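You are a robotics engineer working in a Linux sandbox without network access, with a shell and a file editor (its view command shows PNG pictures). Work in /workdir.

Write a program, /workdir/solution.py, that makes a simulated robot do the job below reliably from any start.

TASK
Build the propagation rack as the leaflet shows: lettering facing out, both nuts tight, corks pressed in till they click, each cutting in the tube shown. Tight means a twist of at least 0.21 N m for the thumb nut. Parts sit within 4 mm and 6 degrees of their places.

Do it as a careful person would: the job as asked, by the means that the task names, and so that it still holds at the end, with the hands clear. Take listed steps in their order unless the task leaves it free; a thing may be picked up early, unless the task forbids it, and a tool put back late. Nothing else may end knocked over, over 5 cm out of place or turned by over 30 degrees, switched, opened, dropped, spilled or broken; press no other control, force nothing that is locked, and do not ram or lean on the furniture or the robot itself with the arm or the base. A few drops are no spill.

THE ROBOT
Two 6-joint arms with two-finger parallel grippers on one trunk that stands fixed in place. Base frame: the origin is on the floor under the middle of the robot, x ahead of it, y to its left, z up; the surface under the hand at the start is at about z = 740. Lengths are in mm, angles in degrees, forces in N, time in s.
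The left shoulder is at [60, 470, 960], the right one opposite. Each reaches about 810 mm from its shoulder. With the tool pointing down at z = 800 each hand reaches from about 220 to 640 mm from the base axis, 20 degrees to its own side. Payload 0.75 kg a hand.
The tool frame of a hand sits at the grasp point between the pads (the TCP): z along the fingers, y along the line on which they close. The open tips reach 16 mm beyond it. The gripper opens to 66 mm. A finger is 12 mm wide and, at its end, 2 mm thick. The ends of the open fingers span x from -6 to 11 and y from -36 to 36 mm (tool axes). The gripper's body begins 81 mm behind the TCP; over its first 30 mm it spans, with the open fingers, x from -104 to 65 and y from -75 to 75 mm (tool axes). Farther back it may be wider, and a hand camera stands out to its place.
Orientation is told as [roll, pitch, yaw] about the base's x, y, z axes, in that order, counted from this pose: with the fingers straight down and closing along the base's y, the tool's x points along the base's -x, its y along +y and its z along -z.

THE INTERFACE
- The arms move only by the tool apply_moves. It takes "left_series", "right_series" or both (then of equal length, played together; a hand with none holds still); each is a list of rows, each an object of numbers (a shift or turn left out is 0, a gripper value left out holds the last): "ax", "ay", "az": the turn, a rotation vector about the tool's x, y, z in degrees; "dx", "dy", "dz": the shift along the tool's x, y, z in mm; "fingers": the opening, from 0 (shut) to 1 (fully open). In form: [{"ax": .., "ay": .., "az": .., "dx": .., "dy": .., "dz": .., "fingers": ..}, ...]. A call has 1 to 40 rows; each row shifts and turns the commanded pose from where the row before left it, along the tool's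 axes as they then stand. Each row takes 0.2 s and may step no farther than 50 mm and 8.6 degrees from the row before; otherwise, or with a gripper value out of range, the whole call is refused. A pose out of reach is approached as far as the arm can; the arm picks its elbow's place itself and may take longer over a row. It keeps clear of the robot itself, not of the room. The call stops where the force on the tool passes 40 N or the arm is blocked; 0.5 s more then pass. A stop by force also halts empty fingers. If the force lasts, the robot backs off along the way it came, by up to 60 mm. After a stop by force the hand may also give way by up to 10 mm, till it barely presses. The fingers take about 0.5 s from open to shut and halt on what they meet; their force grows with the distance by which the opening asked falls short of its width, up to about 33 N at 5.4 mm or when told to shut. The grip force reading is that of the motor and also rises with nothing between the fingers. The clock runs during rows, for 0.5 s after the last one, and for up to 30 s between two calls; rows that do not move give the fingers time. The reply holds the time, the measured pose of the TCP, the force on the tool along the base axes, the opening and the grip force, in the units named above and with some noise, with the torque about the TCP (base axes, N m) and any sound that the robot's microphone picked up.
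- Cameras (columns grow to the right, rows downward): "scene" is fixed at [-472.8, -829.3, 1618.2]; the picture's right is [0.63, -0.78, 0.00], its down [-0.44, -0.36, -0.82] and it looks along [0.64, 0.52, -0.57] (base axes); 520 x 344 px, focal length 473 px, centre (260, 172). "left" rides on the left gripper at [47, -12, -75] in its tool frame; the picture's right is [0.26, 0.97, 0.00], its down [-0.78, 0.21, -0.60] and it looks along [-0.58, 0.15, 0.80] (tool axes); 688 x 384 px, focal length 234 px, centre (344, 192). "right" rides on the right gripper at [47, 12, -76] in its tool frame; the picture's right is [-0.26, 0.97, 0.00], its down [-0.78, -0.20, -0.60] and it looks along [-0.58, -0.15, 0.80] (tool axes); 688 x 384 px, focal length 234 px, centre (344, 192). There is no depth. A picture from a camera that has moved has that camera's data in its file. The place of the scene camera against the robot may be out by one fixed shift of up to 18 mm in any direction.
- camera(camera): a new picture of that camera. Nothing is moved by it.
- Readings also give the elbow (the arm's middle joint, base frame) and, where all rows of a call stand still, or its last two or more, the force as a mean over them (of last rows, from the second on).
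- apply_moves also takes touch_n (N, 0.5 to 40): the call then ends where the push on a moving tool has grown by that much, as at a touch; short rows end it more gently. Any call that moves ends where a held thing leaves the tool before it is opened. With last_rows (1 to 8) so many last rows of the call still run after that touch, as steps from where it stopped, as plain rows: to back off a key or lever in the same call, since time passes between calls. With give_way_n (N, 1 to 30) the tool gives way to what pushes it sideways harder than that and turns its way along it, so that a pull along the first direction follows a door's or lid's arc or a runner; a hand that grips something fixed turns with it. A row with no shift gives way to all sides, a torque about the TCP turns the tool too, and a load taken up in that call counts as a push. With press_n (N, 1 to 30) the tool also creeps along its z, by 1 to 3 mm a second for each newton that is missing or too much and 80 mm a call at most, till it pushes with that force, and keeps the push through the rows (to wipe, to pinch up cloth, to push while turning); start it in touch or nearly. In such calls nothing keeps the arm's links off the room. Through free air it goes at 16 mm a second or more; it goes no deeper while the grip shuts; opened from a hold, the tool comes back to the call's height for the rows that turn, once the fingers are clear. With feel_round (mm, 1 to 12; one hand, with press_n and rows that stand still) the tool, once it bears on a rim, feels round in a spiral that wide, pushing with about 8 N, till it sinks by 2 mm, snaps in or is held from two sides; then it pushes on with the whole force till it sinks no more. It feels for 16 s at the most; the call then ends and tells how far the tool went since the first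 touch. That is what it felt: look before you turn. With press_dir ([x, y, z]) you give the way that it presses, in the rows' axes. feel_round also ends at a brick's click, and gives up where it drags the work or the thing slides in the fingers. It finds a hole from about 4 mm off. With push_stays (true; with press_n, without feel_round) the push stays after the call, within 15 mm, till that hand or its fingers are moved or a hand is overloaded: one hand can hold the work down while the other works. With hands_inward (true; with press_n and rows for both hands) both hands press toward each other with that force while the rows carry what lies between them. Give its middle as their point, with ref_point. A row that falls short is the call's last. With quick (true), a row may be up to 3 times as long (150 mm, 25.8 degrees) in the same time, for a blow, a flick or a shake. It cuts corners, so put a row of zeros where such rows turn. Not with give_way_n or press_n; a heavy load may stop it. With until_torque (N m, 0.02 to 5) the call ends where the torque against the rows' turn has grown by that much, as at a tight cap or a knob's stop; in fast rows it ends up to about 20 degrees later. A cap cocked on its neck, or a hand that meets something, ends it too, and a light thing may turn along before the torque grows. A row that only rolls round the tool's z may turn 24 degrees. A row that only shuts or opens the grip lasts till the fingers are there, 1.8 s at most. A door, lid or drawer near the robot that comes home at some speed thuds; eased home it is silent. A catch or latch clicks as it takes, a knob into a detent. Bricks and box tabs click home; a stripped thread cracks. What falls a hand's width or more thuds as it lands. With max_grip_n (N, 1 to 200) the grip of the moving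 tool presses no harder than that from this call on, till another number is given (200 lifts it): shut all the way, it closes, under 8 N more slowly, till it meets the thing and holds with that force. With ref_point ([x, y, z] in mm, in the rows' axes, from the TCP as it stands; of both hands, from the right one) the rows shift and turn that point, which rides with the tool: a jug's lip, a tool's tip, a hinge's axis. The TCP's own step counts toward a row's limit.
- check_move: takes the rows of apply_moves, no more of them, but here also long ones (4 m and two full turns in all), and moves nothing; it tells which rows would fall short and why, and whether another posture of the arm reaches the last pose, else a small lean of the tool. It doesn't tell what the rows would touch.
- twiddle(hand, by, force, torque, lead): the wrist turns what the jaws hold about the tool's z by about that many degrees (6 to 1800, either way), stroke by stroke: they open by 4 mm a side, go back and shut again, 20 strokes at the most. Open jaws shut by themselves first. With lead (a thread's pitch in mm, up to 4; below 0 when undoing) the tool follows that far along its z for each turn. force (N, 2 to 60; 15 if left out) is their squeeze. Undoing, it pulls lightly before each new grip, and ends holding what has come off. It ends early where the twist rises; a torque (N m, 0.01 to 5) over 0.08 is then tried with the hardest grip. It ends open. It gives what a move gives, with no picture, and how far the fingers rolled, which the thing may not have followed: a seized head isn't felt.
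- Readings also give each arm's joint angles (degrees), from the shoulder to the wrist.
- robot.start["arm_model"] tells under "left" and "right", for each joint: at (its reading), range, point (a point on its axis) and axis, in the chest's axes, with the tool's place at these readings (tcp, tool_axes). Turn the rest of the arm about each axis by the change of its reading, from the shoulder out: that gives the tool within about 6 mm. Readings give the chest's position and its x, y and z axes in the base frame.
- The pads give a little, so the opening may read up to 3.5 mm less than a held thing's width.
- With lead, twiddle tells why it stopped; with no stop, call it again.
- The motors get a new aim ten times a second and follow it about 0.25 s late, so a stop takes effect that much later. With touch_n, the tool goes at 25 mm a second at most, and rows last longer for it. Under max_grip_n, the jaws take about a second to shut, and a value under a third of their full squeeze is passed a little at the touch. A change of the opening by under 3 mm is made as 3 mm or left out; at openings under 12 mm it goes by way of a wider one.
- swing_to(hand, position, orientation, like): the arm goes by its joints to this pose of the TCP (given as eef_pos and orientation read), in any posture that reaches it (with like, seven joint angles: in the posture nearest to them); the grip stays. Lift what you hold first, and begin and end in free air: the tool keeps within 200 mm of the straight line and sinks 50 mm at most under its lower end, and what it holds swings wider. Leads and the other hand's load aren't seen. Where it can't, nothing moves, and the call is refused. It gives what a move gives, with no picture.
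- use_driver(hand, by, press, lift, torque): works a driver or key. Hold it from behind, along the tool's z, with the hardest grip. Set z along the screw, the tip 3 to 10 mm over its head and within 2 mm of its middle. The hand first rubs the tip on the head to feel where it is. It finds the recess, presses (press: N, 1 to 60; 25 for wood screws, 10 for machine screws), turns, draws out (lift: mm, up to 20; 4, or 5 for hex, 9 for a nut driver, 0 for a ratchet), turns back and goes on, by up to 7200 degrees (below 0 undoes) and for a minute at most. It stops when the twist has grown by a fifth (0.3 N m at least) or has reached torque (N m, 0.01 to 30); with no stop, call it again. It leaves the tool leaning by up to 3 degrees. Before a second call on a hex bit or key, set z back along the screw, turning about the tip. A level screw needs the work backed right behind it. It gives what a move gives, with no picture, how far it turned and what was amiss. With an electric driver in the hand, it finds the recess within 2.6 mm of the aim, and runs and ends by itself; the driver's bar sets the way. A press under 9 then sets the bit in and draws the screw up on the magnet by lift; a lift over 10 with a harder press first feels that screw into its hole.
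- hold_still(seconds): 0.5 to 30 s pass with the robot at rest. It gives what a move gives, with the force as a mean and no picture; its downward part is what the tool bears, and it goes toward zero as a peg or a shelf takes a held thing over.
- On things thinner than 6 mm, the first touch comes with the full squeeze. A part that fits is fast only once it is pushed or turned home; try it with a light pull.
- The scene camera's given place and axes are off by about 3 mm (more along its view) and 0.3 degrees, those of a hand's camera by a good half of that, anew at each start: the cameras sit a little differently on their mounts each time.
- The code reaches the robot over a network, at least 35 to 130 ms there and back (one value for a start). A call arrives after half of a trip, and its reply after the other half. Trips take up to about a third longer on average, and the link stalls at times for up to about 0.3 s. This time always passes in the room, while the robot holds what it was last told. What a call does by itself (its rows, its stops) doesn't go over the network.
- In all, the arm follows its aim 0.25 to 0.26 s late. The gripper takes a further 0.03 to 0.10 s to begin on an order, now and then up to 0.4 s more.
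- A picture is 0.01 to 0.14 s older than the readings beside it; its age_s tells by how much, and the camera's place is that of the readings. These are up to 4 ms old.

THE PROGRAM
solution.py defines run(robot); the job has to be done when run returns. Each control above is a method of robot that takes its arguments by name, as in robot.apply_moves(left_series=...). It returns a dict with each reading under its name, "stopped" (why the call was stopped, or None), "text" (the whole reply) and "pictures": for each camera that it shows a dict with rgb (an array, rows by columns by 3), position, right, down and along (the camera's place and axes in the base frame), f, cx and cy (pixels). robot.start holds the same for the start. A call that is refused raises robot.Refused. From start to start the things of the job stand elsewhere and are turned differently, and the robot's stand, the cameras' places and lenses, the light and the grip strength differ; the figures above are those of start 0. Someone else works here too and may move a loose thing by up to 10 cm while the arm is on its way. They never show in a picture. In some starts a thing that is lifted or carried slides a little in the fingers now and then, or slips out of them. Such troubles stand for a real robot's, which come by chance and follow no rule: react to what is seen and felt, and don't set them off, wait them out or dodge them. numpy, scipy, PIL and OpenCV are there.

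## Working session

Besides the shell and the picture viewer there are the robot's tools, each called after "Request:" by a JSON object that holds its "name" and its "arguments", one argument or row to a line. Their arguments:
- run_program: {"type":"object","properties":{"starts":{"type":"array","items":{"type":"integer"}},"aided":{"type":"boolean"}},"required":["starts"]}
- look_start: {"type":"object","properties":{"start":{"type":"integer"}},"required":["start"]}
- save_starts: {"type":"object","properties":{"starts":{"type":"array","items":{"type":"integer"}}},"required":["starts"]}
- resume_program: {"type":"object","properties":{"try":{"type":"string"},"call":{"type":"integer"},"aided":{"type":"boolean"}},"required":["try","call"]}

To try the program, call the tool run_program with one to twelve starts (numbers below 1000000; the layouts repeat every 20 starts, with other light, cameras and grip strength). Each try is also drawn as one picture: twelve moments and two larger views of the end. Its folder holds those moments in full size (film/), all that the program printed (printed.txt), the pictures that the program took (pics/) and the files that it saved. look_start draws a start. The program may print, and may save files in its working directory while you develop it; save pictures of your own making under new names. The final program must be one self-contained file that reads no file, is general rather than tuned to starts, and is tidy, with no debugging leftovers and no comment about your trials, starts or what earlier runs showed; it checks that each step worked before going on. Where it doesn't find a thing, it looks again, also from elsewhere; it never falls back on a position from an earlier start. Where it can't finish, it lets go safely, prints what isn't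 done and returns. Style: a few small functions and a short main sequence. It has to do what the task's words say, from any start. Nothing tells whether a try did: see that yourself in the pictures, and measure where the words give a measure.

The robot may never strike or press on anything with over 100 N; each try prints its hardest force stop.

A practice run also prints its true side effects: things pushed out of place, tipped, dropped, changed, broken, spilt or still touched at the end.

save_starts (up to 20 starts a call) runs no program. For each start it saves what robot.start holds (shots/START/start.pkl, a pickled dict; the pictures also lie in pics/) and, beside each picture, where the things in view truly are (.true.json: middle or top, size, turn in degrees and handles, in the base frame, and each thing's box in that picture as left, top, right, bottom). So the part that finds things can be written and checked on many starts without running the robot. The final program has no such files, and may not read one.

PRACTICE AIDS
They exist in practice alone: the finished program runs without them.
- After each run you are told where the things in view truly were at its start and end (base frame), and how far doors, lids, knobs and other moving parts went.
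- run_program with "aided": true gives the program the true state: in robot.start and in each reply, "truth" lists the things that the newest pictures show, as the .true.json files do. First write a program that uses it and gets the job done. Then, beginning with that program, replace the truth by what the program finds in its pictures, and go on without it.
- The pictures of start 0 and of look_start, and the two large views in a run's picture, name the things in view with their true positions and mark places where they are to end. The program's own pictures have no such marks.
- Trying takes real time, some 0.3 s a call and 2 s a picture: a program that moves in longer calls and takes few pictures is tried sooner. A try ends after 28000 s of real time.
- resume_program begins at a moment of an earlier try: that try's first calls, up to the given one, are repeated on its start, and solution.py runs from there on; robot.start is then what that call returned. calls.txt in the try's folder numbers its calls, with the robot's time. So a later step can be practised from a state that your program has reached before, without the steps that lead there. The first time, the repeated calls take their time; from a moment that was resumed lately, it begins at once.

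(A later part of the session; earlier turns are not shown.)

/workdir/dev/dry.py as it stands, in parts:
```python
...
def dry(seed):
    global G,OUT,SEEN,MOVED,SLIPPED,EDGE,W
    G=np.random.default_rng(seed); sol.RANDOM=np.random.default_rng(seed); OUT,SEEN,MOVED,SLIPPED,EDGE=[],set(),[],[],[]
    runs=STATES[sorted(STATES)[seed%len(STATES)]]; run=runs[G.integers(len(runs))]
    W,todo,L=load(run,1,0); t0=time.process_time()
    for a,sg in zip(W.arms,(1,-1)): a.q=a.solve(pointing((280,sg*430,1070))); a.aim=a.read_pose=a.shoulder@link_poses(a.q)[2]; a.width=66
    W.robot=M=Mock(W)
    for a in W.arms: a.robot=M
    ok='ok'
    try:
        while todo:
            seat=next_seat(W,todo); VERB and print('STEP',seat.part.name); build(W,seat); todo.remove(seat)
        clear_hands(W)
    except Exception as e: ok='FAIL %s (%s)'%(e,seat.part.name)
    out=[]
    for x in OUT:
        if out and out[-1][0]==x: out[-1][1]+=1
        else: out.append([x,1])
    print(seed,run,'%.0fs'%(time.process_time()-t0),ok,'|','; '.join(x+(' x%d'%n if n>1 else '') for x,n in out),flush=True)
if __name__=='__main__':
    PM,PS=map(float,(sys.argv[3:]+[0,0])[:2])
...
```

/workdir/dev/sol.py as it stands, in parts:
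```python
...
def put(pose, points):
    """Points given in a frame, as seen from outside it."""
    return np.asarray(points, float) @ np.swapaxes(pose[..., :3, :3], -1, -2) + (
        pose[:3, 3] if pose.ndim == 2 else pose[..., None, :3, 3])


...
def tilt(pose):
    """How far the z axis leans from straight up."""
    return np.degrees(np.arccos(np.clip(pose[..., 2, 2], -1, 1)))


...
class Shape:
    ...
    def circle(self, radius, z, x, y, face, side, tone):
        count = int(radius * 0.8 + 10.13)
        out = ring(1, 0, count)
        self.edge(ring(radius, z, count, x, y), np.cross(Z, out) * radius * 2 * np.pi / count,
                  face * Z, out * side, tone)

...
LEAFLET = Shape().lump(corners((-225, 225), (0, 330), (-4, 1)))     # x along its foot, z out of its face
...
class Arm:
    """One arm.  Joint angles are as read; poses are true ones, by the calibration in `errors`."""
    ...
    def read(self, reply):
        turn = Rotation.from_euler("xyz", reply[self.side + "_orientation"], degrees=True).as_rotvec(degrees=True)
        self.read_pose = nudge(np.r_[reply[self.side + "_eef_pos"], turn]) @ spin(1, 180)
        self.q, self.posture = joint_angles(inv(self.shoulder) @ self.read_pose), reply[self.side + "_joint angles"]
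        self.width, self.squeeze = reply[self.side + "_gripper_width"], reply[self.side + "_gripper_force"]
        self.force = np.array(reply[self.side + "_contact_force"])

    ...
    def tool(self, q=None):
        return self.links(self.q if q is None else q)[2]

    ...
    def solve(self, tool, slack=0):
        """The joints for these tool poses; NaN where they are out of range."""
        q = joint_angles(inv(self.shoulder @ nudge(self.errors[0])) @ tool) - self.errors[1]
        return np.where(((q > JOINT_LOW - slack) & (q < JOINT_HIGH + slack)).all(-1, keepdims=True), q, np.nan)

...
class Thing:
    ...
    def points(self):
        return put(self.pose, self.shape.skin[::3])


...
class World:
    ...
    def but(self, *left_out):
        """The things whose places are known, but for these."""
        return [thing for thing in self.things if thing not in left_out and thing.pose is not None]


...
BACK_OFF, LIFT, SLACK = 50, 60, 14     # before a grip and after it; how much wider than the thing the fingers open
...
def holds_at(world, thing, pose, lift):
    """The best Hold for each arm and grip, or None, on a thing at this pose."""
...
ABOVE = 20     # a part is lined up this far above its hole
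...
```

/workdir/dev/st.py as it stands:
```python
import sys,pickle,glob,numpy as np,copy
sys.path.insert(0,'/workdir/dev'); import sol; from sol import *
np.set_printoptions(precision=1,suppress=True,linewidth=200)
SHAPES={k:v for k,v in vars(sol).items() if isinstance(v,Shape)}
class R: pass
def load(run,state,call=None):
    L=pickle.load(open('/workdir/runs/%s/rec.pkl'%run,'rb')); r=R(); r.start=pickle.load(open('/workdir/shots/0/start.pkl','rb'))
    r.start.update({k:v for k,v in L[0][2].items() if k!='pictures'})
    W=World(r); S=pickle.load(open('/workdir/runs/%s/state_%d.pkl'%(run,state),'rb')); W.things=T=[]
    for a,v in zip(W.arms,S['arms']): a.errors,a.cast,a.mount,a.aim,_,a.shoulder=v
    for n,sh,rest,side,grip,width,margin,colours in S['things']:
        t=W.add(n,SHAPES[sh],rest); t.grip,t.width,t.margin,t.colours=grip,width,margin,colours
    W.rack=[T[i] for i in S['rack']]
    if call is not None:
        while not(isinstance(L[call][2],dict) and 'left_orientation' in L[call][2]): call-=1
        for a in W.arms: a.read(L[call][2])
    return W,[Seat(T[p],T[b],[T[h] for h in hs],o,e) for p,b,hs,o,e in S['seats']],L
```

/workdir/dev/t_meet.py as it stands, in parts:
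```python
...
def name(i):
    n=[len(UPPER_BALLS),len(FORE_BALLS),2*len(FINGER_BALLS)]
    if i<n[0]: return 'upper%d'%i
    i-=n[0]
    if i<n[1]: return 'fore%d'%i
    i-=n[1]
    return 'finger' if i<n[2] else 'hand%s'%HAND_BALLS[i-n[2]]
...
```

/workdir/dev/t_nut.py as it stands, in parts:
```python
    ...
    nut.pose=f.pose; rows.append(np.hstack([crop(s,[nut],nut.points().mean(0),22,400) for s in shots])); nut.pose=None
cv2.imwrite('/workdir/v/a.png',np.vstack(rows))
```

```bash
cd /workdir; python3 - <<'EOF'
import glob,re,pickle,numpy as np
np.set_printoptions(precision=0,suppress=True)
for f in sorted(glob.glob('runs/03[3-9]_*/out.txt')+glob.glob('runs/04[014]_*/out.txt')):
    L=open(f).read().split('\n'); run=f.split('/')[1]
    found={}
    for i,l in enumerate(L):
        m=re.match(r'   ([a-z ]+) \[(.*)\] (\d+) ',l)
        if m: found.setdefault(m[1],[]).append(np.array(m[2].split(),float))
        if l.startswith('TROUBLE') and ('not where' in l or 'left the tool' in l):
            nxt=[x for x in L[i+1:i+40] if x.startswith(('fit','  plan'))]; fits=[]
            for x in nxt:
                if x.startswith('  plan'): break
                m=re.match(r'fit ([a-z ]+) \[(.*?)\] (\S+) (\S+)',x); fits.append((float(m[4]),m[1],np.array(m[2].split(),float),float(m[3])))
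            if fits:
                b=max(fits,key=lambda x:x[0]); d=min([np.linalg.norm(b[2]-p) for p in found.get(b[1],[])],default=-1)
                print(run,'SLIP' if 'left the' in l else 'lost',b[1],b[2],'tilt %.0f'%b[3],'d %.0f'%d, '| before:',[x for x in L[:i] if x.startswith(('take','  shut','  slid','  worked','  on rack','  down','  raked'))][-1][:30])
EOF
```

```text
033_start21 lost thumb nut [444. 324. 757.] tilt 0 d 30 | before:   on rack rail [ 0.45  0.47  0
033_start21 lost base [444. -96. 754.] tilt 0 d 1 | before:   slid? [ 0.1  -0.01 -0.14  0.
033_start23 lost pink cutting [ 419. -382.  843.] tilt 3 d 113 | before:   on rack pink cutting [ -4.18
033_start23 lost pink cutting [333. 407. 910.] tilt 179 d 684 | before:   on rack pink cutting [ -4.18
034_start101 lost thumb nut [ 457. -242.  850.] tilt 0 d 456 | before:   on rack thumb nut [ 0.25  0.
034_start101 lost thumb nut [ 457. -242.  850.] tilt 0 d 456 | before:   on rack thumb nut [ 0.56  0.
034_start101 lost thumb nut [ 457. -242.  850.] tilt 0 d 456 | before:   on rack thumb nut [ 0.43  0.
034_start101 lost thumb nut [ 457. -242.  850.] tilt 0 d 456 | before:   on rack thumb nut [ 0.61  0.
034_start101 lost thumb nut [ 457. -242.  851.] tilt 0 d 456 | before:   on rack thumb nut [ 0.76  0.
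034_start101 lost thumb nut [ 457. -242.  851.] tilt 0 d 456 | before:   on rack thumb nut [ 0.92  0.
034_start101 lost thumb nut [ 457. -242.  851.] tilt 0 d 456 | before:   on rack thumb nut [ 0.73  0.
034_start101 lost thumb nut [ 457. -242.  851.] tilt 0 d 456 | before:   on rack thumb nut [ 0.67  0.
034_start101 lost thumb nut [ 457. -242.  851.] tilt 0 d 456 | before:   on rack thumb nut [ 0.74  0.
034_start101 lost thumb nut [ 457. -242.  850.] tilt 1 d 456 | before:   on rack thumb nut [ 0.7   0.
034_start101 lost thumb nut [ 457. -242.  850.] tilt 1 d 456 | before:   on rack thumb nut [ 0.69  0.
034_start102 lost thumb nut [ 479. -111.  851.] tilt 0 d 433 | before:   on rack thumb nut [-0.1  -0.
034_start102 lost thumb nut [ 480. -111.  849.] tilt 0 d 432 | before:   on rack thumb nut [ 0.15 -1.
034_start102 lost thumb nut [ 480. -111.  849.] tilt 0 d 432 | before:   on rack thumb nut [ 0.26 -1.
034_start102 lost thumb nut [ 480. -111.  849.] tilt 0 d 432 | before:   on rack thumb nut [ 0.28 -1.
034_start102 lost thumb nut [ 479. -111.  849.] tilt 0 d 432 | before:   on rack thumb nut [ 0.37 -1.
034_start102 lost thumb nut [ 479. -111.  849.] tilt 0 d 432 | before:   on rack thumb nut [ 0.55 -1.
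034_start102 lost thumb nut [ 479. -111.  847.] tilt 0 d 432 | before:   on rack thumb nut [ 0.7  -1.
034_start102 lost thumb nut [ 479. -111.  847.] tilt 0 d 432 | before:   on rack thumb nut [ 0.61 -0.
034_start104 lost thumb nut [ 514. -105.  852.] tilt 0 d 428 | before:   on rack thumb nut [ 0.24 -0.
034_start104 lost thumb nut [ 514. -105.  852.] tilt 0 d 428 | before:   on rack thumb nut [ 0.72 -0.
034_start104 lost thumb nut [ 514. -105.  852.] tilt 0 d 428 | before:   on rack thumb nut [ 0.51 -0.
034_start104 lost thumb nut [ 514. -105.  852.] tilt 0 d 428 | before:   on rack thumb nut [ 0.58 -0.
034_start104 lost thumb nut [ 514. -105.  851.] tilt 0 d 428 | before:   on rack thumb nut [ 0.37 -0.
034_start104 lost thumb nut [ 514. -105.  851.] tilt 0 d 428 | before:   on rack thumb nut [ 0.43  0.
034_start104 lost thumb nut [ 514. -105.  851.] tilt 0 d 428 | before:   on rack thumb nut [ 0.46 -0.
034_start104 lost thumb nut [ 514. -105.  851.] tilt 0 d 428 | before:   on rack thumb nut [ 0.31 -0.
034_start104 lost thumb nut [ 514. -105.  849.] tilt 0 d 427 | before:   on rack thumb nut [ 0.06 -0.
034_start104 lost thumb nut [ 514. -105.  849.] tilt 0 d 427 | before:   on rack thumb nut [ 0.04 -1.
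034_start104 lost thumb nut [ 514. -105.  849.] tilt 0 d 427 | before:   on rack thumb nut [ 0.03 -0.
034_start108 SLIP thumb nut [395. 298. 756.] tilt 0 d 4 | before:   shut [ 0.01  0.14  1.65 -0.6
034_start108 lost thumb nut [ 405. -203.  852.] tilt 0 d 423 | before:   on rack thumb nut [-0.38  0.
034_start108 lost thumb nut [ 405. -203.  852.] tilt 0 d 423 | before:   on rack thumb nut [-1.04  1.
034_start108 lost thumb nut [ 405. -203.  852.] tilt 0 d 423 | before:   on rack thumb nut [-0.98  0.
034_start108 lost thumb nut [ 405. -203.  851.] tilt 0 d 423 | before:   on rack thumb nut [-0.75  0.
034_start108 lost thumb nut [ 405. -203.  850.] tilt 0 d 423 | before:   on rack thumb nut [ 0.31  1.
034_start108 lost thumb nut [ 405. -203.  850.] tilt 0 d 423 | before:   on rack thumb nut [ 0.31  0.
034_start108 lost thumb nut [ 406. -203.  850.] tilt 1 d 423 | before:   on rack thumb nut [ 0.16  1.
034_start108 lost thumb nut [ 406. -203.  850.] tilt 1 d 423 | before:   on rack thumb nut [-0.12  1.
034_start108 lost thumb nut [ 406. -203.  850.] tilt 1 d 423 | before:   on rack thumb nut [-0.48  1.
034_start108 lost thumb nut [ 406. -203.  850.] tilt 1 d 423 | before:   on rack thumb nut [-0.15  1.
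034_start108 lost thumb nut [ 406. -203.  850.] tilt 1 d 423 | before:   on rack thumb nut [ 0.12  0.
034_start109 lost base [479. -26. 755.] tilt 0 d 1 | before:   shut [-0.85 -0.93  0.44 -0.7
034_start109 lost base [478. -26. 754.] tilt 0 d 0 | before:   shut [-0.12 -0.7   1.    1.5
034_start109 lost base [478. -26. 754.] tilt 0 d 0 | before:   shut [-0.12 -0.7   1.    1.5
034_start109 lost purple cutting [ 484. -118.  849.] tilt 5 d 208 | before:   on rack purple cutting [-1.9
034_start111 lost rail [305. -39. 747.] tilt 0 d 79 | before:   on rack upright [-0.19  0.25
034_start111 lost thumb nut [ 518. -209.  851.] tilt 0 d 431 | before:   on rack thumb nut [ 0.87 -0.
034_start111 lost thumb nut [ 518. -209.  851.] tilt 0 d 431 | before:   on rack thumb nut [ 0.9  -0.
034_start111 lost thumb nut [ 518. -208.  851.] tilt 0 d 431 | before:   on rack thumb nut [ 0.75 -0.
034_start111 lost thumb nut [ 518. -208.  851.] tilt 0 d 431 | before:   on rack thumb nut [ 0.97 -0.
034_start111 lost thumb nut [ 518. -208.  851.] tilt 0 d 431 | before:   on rack thumb nut [ 0.74 -0.
034_start111 lost thumb nut [ 518. -208.  851.] tilt 0 d 431 | before:   on rack thumb nut [ 0.66 -0.
034_start111 lost thumb nut [ 518. -208.  851.] tilt 0 d 431 | before:   on rack thumb nut [ 0.65 -0.
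034_start111 lost thumb nut [ 518. -209.  850.] tilt 0 d 431 | before:   on rack thumb nut [ 0.65  0.
034_start111 lost thumb nut [ 518. -209.  850.] tilt 0 d 431 | before:   on rack thumb nut [ 0.46 -0.
034_start111 lost thumb nut [ 518. -209.  850.] tilt 0 d 431 | before:   on rack thumb nut [ 0.54 -0.
034_start111 lost thumb nut [ 518. -209.  850.] tilt 0 d 431 | before:   on rack thumb nut [ 0.84  0.
034_start114 lost thumb nut [789. -70. 748.] tilt 0 d 485 | before:   on rack thumb nut [ 0.54  1.
034_start116 lost thumb nut [509.   7. 859.] tilt 56 d 205 | before:   on rack thumb nut [-0.49  0.
034_start119 lost thumb nut [436. -33. 849.] tilt 0 d 220 | before:   on rack thumb nut [-0.17  0.
034_start119 lost thumb nut [ 484. -318.  849.] tilt 0 d 496 | before:   on rack thumb nut [ 0.42  0.
034_start119 lost thumb nut [ 489. -315.  852.] tilt 1 d 494 | before:   on rack thumb nut [ 0.92 -0.
034_start119 lost thumb nut [ 489. -315.  852.] tilt 1 d 494 | before:   on rack thumb nut [ 0.48 -1.
034_start119 lost thumb nut [ 484. -317.  851.] tilt 1 d 495 | before:   on rack thumb nut [-0.81 -2.
034_start119 lost thumb nut [ 484. -317.  851.] tilt 1 d 495 | before:   on rack thumb nut [-0.32 -2.
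036_start201 lost cork [409. 181. 760.] tilt 0 d 46 | before:   on rack cork [ 0.73 -0.33  0
036_start202 lost rail [328.  90. 747.] tilt 0 d 66 | before:   on rack upright [-0.02 -0.01
036_start202 lost base [521.  29. 754.] tilt 0 d 1 | before:   shut [-0.6   0.62  0.62 -0.1
036_start202 lost base [521.  28. 754.] tilt 0 d 1 | before:   shut [-0.6   0.62  0.62 -0.1
036_start202 lost white cutting [527.  -6. 849.] tilt 6 d 377 | before:   on rack white cutting [  1.6
036_start204 lost purple cutting [519. -48. 851.] tilt 7 d 297 | before:   on rack purple cutting [ -0.
036_start205 lost thumb nut [275. -41. 748.] tilt 0 d 359 | before:   down [-0.16  1.1  -0.31  0.2
036_start205 lost purple cutting [714. -66. 748.] tilt 87 d 449 | before:   on rack purple cutting [-0.3
036_start208 SLIP green cutting [573. 152. 783.] tilt 124 d 614 | before:   worked 106.14 0
036_start208 lost green cutting [ 666. -122.  760.] tilt 78 d 425 | before:   on rack green cutting [-0.77
036_start208 lost green cutting [428.  32. 851.] tilt 5 d 463 | before:   on rack green cutting [ 8.26
036_start213 lost rail [ 254. -105.  745.] tilt 0 d 2 | before:   on rack upright [-0.2   0.37
036_start213 lost white cutting [ 437. -577.  747.] tilt 91 d 2 | before:   shut [0.28 0.37 0.39 0.15 0.
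036_start213 lost white cutting [ 434. -115.  849.] tilt 5 d 474 | before:   on rack white cutting [ -2.6
036_start214 lost upright [716. 182. 772.] tilt 87 d 210 | before:   shut [-0.69 -0.98 -0.05  0.2
036_start215 lost cork [484. 305. 758.] tilt 0 d 54 | before:   on rack tube [-0.11  0.25  0
036_start217 SLIP thumb nut [489. 285. 758.] tilt 0 d 9 | before:   shut [-0.58 -0.61  0.1   0.1
036_start217 lost base [518.  31. 754.] tilt 0 d 2 | before:   shut [-0.76  0.7   1.   -0.1
036_start219 SLIP thumb nut [434. 232. 756.] tilt 1 d 3 | before:   shut [-0.4   0.5   0.49 -0.0
036_start219 SLIP thumb nut [326. -88. 748.] tilt 0 d 274 | before:   shut [-0.18  0.14  0.15 -0.2
036_start219 lost thumb nut [ 486. -319.  840.] tilt 0 d 494 | before:   on rack thumb nut [  0.23   
036_start219 lost thumb nut [ 486. -320.  840.] tilt 0 d 495 | before:   on rack thumb nut [  0.     
036_start219 lost thumb nut [ 485. -320.  840.] tilt 0 d 496 | before:   on rack thumb nut [-0.32 -0.
036_start219 lost thumb nut [ 485. -320.  846.] tilt 180 d 496 | before:   on rack thumb nut [-0.19 -0.
038_start34 lost thumb nut [478. 373. 757.] tilt 0 d 27 | before:   on rack thumb nut [-0.88 -1.
038_start34 lost green cutting [ 734. -387.  745.] tilt 90 d 3 | before:   shut [ 3.81  1.47  1.08 -0.4
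038_start34 lost green cutting [ 734. -389.  745.] tilt 90 d 4 | before:   shut [ 5.5   1.1   0.15 -0.3
038_start34 lost green cutting [ 741. -390.  745.] tilt 90 d 10 | before:   shut [ 5.61 -0.04  0.41 -0.1
038_start34 lost green cutting [ 743. -390.  745.] tilt 90 d 12 | before:   shut [-5.75  2.02 -1.25 -0.0
038_start34 lost green cutting [ 741. -390.  745.] tilt 90 d 10 | before:   shut [-4.9   0.63 -0.15 -0.1
038_start34 lost green cutting [ 737. -391.  745.] tilt 90 d 7 | before:   shut [ 6.13  0.9  -1.41  0.1
038_start34 lost green cutting [ 740. -392.  745.] tilt 90 d 11 | before:   shut [-0.84  2.17 -1.1  -0.6
038_start34 lost green cutting [ 739. -393.  745.] tilt 90 d 10 | before:   shut [-6.6  -1.48 -1.    0.2
038_start34 lost green cutting [ 737. -392.  746.] tilt 89 d 8 | before:   shut [-7.03  0.3  -1.87 -0.2
038_start34 lost green cutting [ 737. -391.  745.] tilt 90 d 7 | before:   shut [ 5.95 -2.08 -0.04 -0.0
038_start54 lost green cutting [ 742. -387.  745.] tilt 90 d 11 | before:   shut [-6.4  -0.2  -0.18  0.3
038_start54 lost green cutting [ 739. -386.  745.] tilt 89 d 9 | before:   shut [-3.81 -0.33  0.27  0. 
038_start54 lost green cutting [ 737. -384.  745.] tilt 90 d 8 | before:   shut [-6.55 -1.04 -1.86  0.1
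038_start54 lost green cutting [ 718. -387.  762.] tilt 78 d 21 | before:   shut [ 0.25  1.83  0.15 -0.8
039_start221 lost thumb nut [382. 165. 757.] tilt 0 d 70 | before:   shut [ 0.39  0.17 -0.71  0.3
039_start230 lost thumb nut [379. 265. 757.] tilt 0 d 55 | before:   shut [-1.34 -1.25  1.04  0.2
040_start305 lost cork [ 439. -161.  863.] tilt 0 d 320 | before:   on rack cork [ 0.89 -4.8   0
040_start306 SLIP rail [322. -47. 747.] tilt 0 d 5 | before:   shut [-2.09  1.23 -0.06 -0.3
040_start307 SLIP thumb nut [390. 182. 757.] tilt 0 d 4 | before:   shut [ 2.06  0.95  1.64 -0.1
040_start309 lost thumb nut [ 464. -163.  851.] tilt 0 d 433 | before:   on rack thumb nut [ 0.08 -0.
040_start314 lost green cutting [ 631. -398.  745.] tilt 90 d 101 | before:   raked [-8.33  1.51  0.62 -0.
040_start334 lost green cutting [ 626. -396.  744.] tilt 90 d 107 | before:   raked [-5.93  0.34  1.71  0.
041_start400 lost cork [329. 231. 760.] tilt 0 d 1 | before:   on rack cork [ 1.07  1.04  0
041_start400 lost cork [318. 253. 761.] tilt 0 d 25 | before:   on rack cork [ 1.07  1.04  0
041_start401 lost thumb nut [433. 322. 757.] tilt 0 d 32 | before:   on rack rail [ 1.01 -0.65 -0
041_start403 lost upright [597. 422. 748.] tilt 90 d 37 | before:   shut [ -4.72   4.81 -13.18  
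041_start404 lost cork [465. 292. 759.] tilt 0 d 53 | before:   on rack cork [-0.19 -0.34  0
041_start408 SLIP rail [290. -55. 746.] tilt 0 d 29 | before:   shut [-0.26 -0.38  0.05 -0.1
041_start411 lost rail [294. -16. 747.] tilt 0 d 101 | before:   on rack upright [-0.14  0.43
041_start413 SLIP thumb nut [326.  88. 748.] tilt 0 d 219 | before:   shut [ 0.18  1.35  0.33 -0.5
041_start413 lost cork [359. 127. 754.] tilt 55 d 17 | before:   on rack tube [ 0.07 -0.4  -0
041_start413 lost cork [296. 175. 760.] tilt 0 d 64 | before:   on rack cork [-1.19  0.05  0
041_start414 lost green cutting [ 629. -396.  744.] tilt 90 d 105 | before:   raked [-6.44  1.34  2.73 -0.
041_start416 lost upright [342. -18. 757.] tilt 79 d 236 | before:   down [ 1.38 -0.49 -0.45  0.1
044_start500 lost base [ 391. -101.  754.] tilt 0 d 16 | before:   slid? [ 1.99 -0.87 -1.65 -0.
044_start504 lost cork [486. 380. 760.] tilt 0 d 59 | before:   on rack cork [ 1.47  0.32  0
044_start509 lost rail [305. -30. 747.] tilt 0 d 57 | before:   on rack upright [-0.35  0.56
044_start511 lost thumb nut [ 406. -101.  748.] tilt 0 d 324 | before:   down [ 0.56 -0.34 -1.77  0.2
044_start514 lost green cutting [ 615. -392.  744.] tilt 90 d 116 | before:   raked [-1.94  0.63  2.44  0.
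044_start516 SLIP thumb nut [425. 223. 756.] tilt 0 d 8 | before:   shut [-0.4   0.88  0.79 -0.2
044_start519 SLIP upright [491. 107. 791.] tilt 0 d 2 | before:   shut [ 0.66 -0.06  1.53  0.1
```

```bash
cd /workdir/dev; python3 - <<'EOF'
s=open('dry.py').read()
s=s.replace("    except Exception as e: ok='FAIL %s (%s)'%(e,seat.part.name)\n","""    except Exception as e:
        ok='FAIL %s (%s)'%(e,seat.part.name); name={v:k for k,v in SHAPES.items()}; I=W.things.index; os.makedirs('/tmp/fails',exist_ok=True)
        pickle.dump(dict(run=run,things=[(t.name,name[t.shape],t.pose,t.arm and t.arm.side,t.grip,t.width) for t in W.things],rack=[I(t) for t in W.rack],part=I(seat.part),goal=seat.goal(),lift=seat.entries[0]+ABOVE,q=[a.q for a in W.arms]),open('/tmp/fails/%d.pkl'%seed,'wb'))
""")
open('dry.py','w').write(s)
EOF
cat > fl.py <<'EOF'
from dry import *
def case(seed):
    S=pickle.load(open('/tmp/fails/%d.pkl'%seed,'rb')); W,_,_=load(S['run'],1,0)
    for a,q in zip(W.arms,S['q']): a.q=q; a.width=66
    for t,(n,sh,pose,side,grip,width) in zip(W.things,S['things']):
        t.rest=pose
        if side: t.arm=W.arms[side=='right']; t.arm.held=t; t.grip,t.width=grip,width; t.arm.width=width
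    W.rack=[W.things[i] for i in S['rack']]
    return W,W.things[S['part']],S['goal'],S['lift']
def top(W,p,txt,px=420,mm=260):
    im=np.full((px,px,3),255,'u1'); c=p.points().mean(0); f=lambda P:((np.c_[c[1]-P[:,1],c[0]-P[:,0]])*px/2/mm+px/2).astype(np.int32)
    for t in sorted(W.but(),key=lambda t:t.points()[:,2].max() if t is not p else 1e4):
        if t.shape is LEAFLET: cv2.polylines(im,[cv2.convexHull(f(put(t.pose,t.shape.skin)))],1,(0,0,0)); continue
        for x,y,z in sorted(put(t.pose,t.shape.skin),key=lambda v:v[2]):
            h=np.clip((z-740)/130,0,1); cv2.circle(im,tuple(f(np.array([[x,y]]))[0]),2,(0,0,255) if t is p else (int(220-220*h),int(220-120*h),int(220-220*h)),-1)
    cv2.putText(im,txt,(4,14),0,.45,(0,0,0)); cv2.rectangle(im,(0,0),(px-1,px-1),(0,0,0)); return im
if __name__=='__main__':
    ims=[]
    for seed in map(int,sys.argv[1:]):
        W,p,goal,lift=case(seed); f=[h for h in holds_at(W,p,p.pose,LIFT) if h] if not p.arm else []; l=[h for h in holds_at(W,p,goal,lift) if h]
        txt='%d %s %s f%d l%d'%(seed,p.name[:7],p.points().mean(0).round(),len(f),len(l)); print(txt,'tilt',tilt(p.pose).round(),[(h.arm.side[0],round(h.cost,1),h.tool[:3,3].round()) for h in sorted(f,key=lambda h:h.cost)[:4]],p.arm)
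        ims.append(top(W,p,txt))
    ims+=[ims[0]*0]*(-len(ims)%3); cv2.imwrite('/workdir/v/a.png',np.vstack([np.hstack(ims[i:i+3]) for i in range(0,len(ims),3)]))
EOF
export OMP_NUM_THREADS=1 OPENBLAS_NUM_THREADS=1; (for s in 102 116 123 138; do python3 dry.py $s $((s+1)) .12 .04; done > /tmp/d1.txt &) ; for s in 135 136 137 139; do python3 dry.py $s $((s+1)) .12 .04; done >/dev/null; sleep 45; python3 fl.py 102 116 123 135 136 137 138 139
```

```text
102 green c [ 460. -326.  756.] f0 l346 tilt 90.0 [] None
116 thumb n [ 392. -321.  758.] f0 l53 tilt 180.0 [] None
123 name pl [259. 290. 743.] f0 l42 tilt 90.0 [] None
135 upright [ 498. -221.  762.] f0 l29 tilt 90.0 [] None
136 name pl [268. 226. 743.] f0 l33 tilt 90.0 [] None
137 upright [ 561. -179.  762.] f0 l22 tilt 90.0 [] None
138 purple  [ 420. -299.  760.] f0 l521 tilt 90.0 [] None
139 green c [ 503. -465.  760.] f0 l579 tilt 90.0 [] None
```

View /workdir/v/a.png

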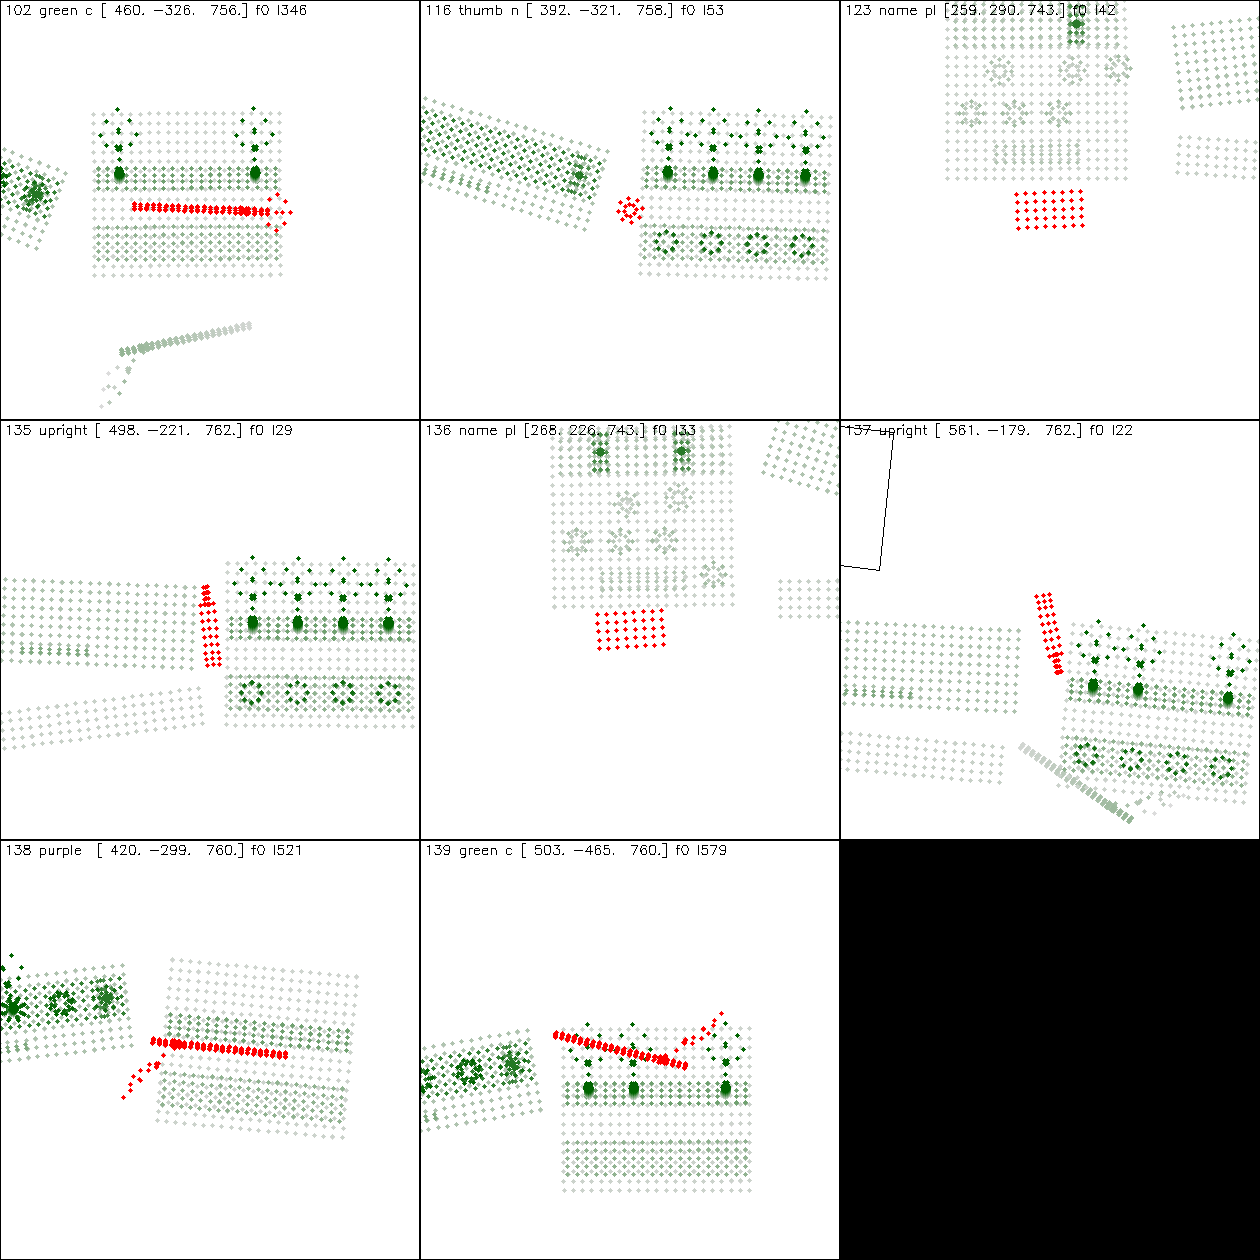

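```bash
cd /workdir/dev; cat > t_c.py <<'EOF'
from fl import *
real=sol.rate
for seed in (102,116,123,135,136,137,138,139):
    W,p,goal,lift=case(seed); out=[]
    for slack,waived,L in((14,0,60),(14,.9,60),(7,0,60),(7,.9,60),(5,1.3,60)):
        sol.SLACK=slack; sol.rate=lambda *a:real(*a,waived)
        f=[h for h in sol.holds_at(W,p,p.pose,L) if h]; out.append('%d(%.0f)'%(len(f),min([h.cost for h in f],default=0)))
    print(seed,p.name,*out)
EOF
export OMP_NUM_THREADS=1 OPENBLAS_NUM_THREADS=1; python3 t_c.py
```

```text
102 green cutting 0(0) 0(0) 0(0) 1(8) 5(7)
116 thumb nut 0(0) 1(4) 1(4) 1(4) 1(4)
123 name plate 0(0) 0(0) 0(0) 0(0) 2(5)
135 upright 0(0) 0(0) 0(0) 0(0) 0(0)
136 name plate 0(0) 0(0) 2(5) 5(5) 14(4)
137 upright 0(0) 1(6) 0(0) 1(6) 1(6)
138 purple cutting 0(0) 0(0) 0(0) 0(0) 8(7)
139 green cutting 0(0) 0(0) 0(0) 0(0) 0(0)
```

```bash
cd /workdir/dev; cat > t_d.py <<'EOF'
import dry; from dry import *
dry.PM=dry.PS=0
real=Arm.reach
def reach(self,tool):
    try: return real(self,tool)
    except Trouble:
        print('REACH',self.side,tool[:3,3],self.solve(tool,90),'now',self.q,self.tool()[:3,3],[f.lineno for f in traceback.extract_stack()[-4:]]); raise
Arm.reach=reach
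for s in map(int,sys.argv[1:]): dry.dry(s)
EOF
export OMP_NUM_THREADS=1 OPENBLAS_NUM_THREADS=1; (python3 t_d.py 38 0 18 > /tmp/d1.txt &); python3 t_d.py 58 78 98; sleep 5; cat /tmp/d1.txt; grep -n "def aim_for" -A7 sol.py
```

```text
503:    def aim_for(self, tool, source):
504-        """The joints' aims that bring the tool to this pose, coming along the line from near the source."""
505-        wrist = shift(*put(tool, [0, 0, -HAND_LENGTH]))
506-        fix = wrist @ nudge(self.fix) @ inv(wrist)
507-        q = self.arm.reach(fix @ tool)
508-        return q + lead(q, q - self.arm.reach(shift(*-12 * self.line) @ fix @ source))
509-
510-    def step(self, left, gain=0.5, in_touch=False, wander=0.0):Traceback (most recent call last):
  File "/workdir/dev/t_d.py", line 9, in <module>
    for s in map(int,sys.argv[1:]): dry.dry(s)
                                    ^^^^^^^
AttributeError: 'function' object has no attribute 'dry'
Traceback (most recent call last):
  File "/workdir/dev/t_d.py", line 9, in <module>
    for s in map(int,sys.argv[1:]): dry.dry(s)
                                    ^^^^^^^
AttributeError: 'function' object has no attribute 'dry'
```

```bash
cd /workdir/dev; sed -i 's/^import dry; from dry import \*/from dry import *; import dry/' t_d.py; export OMP_NUM_THREADS=1 OPENBLAS_NUM_THREADS=1; (python3 t_d.py 38 0 18 > /tmp/d1.txt &); python3 t_d.py 58 78 98; sleep 5; cat /tmp/d1.txt
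```

```text
58 040_start318 33s ok | 
78 040_start318 29s ok | 
98 040_start318 37s ok | 
REACH right [455.1  61.7 977.3] [53.5 54.8 21.8 -0.8 78.6  2.1] now [53.5 53.4 26.3 -0.9 75.6  2.2] [455.1  61.7 968.5] [538, 513, 508, 7]
REACH right [455.1  61.7 977.3] [53.5 54.8 21.8 -0.8 78.6  2.1] now [53.5 53.1 27.3 -0.9 74.9  2.2] [455.1  61.7 966.3] [538, 513, 508, 7]
REACH right [455.1  61.7 977.3] [53.5 54.8 21.8 -0.8 78.6  2.1] now [53.5 53.1 27.3 -0.9 74.9  2.2] [455.1  61.7 966.3] [538, 513, 508, 7]
REACH right [455.1  61.7 977.3] [53.5 54.8 21.8 -0.8 78.6  2.1] now [53.5 53.1 27.3 -0.9 74.9  2.2] [455.1  61.7 966.3] [538, 513, 508, 7]
38 040_start318 40s ok | !tube: the right arm cannot reach there [reach<aim_for<step<through]  x4
REACH left [ 409.7 -113.5  907.3] [-59.8  65.   14.9   1.4  71.2  -4.3] now [-59.7  55.9  34.2   1.4  57.6  -4.3] [ 410.4 -113.4  907.1] [1892, 1873, 497, 7]
0 044_start500 35s ok | !cork: the left arm cannot reach there [reach<__init__<insert<install] 
```

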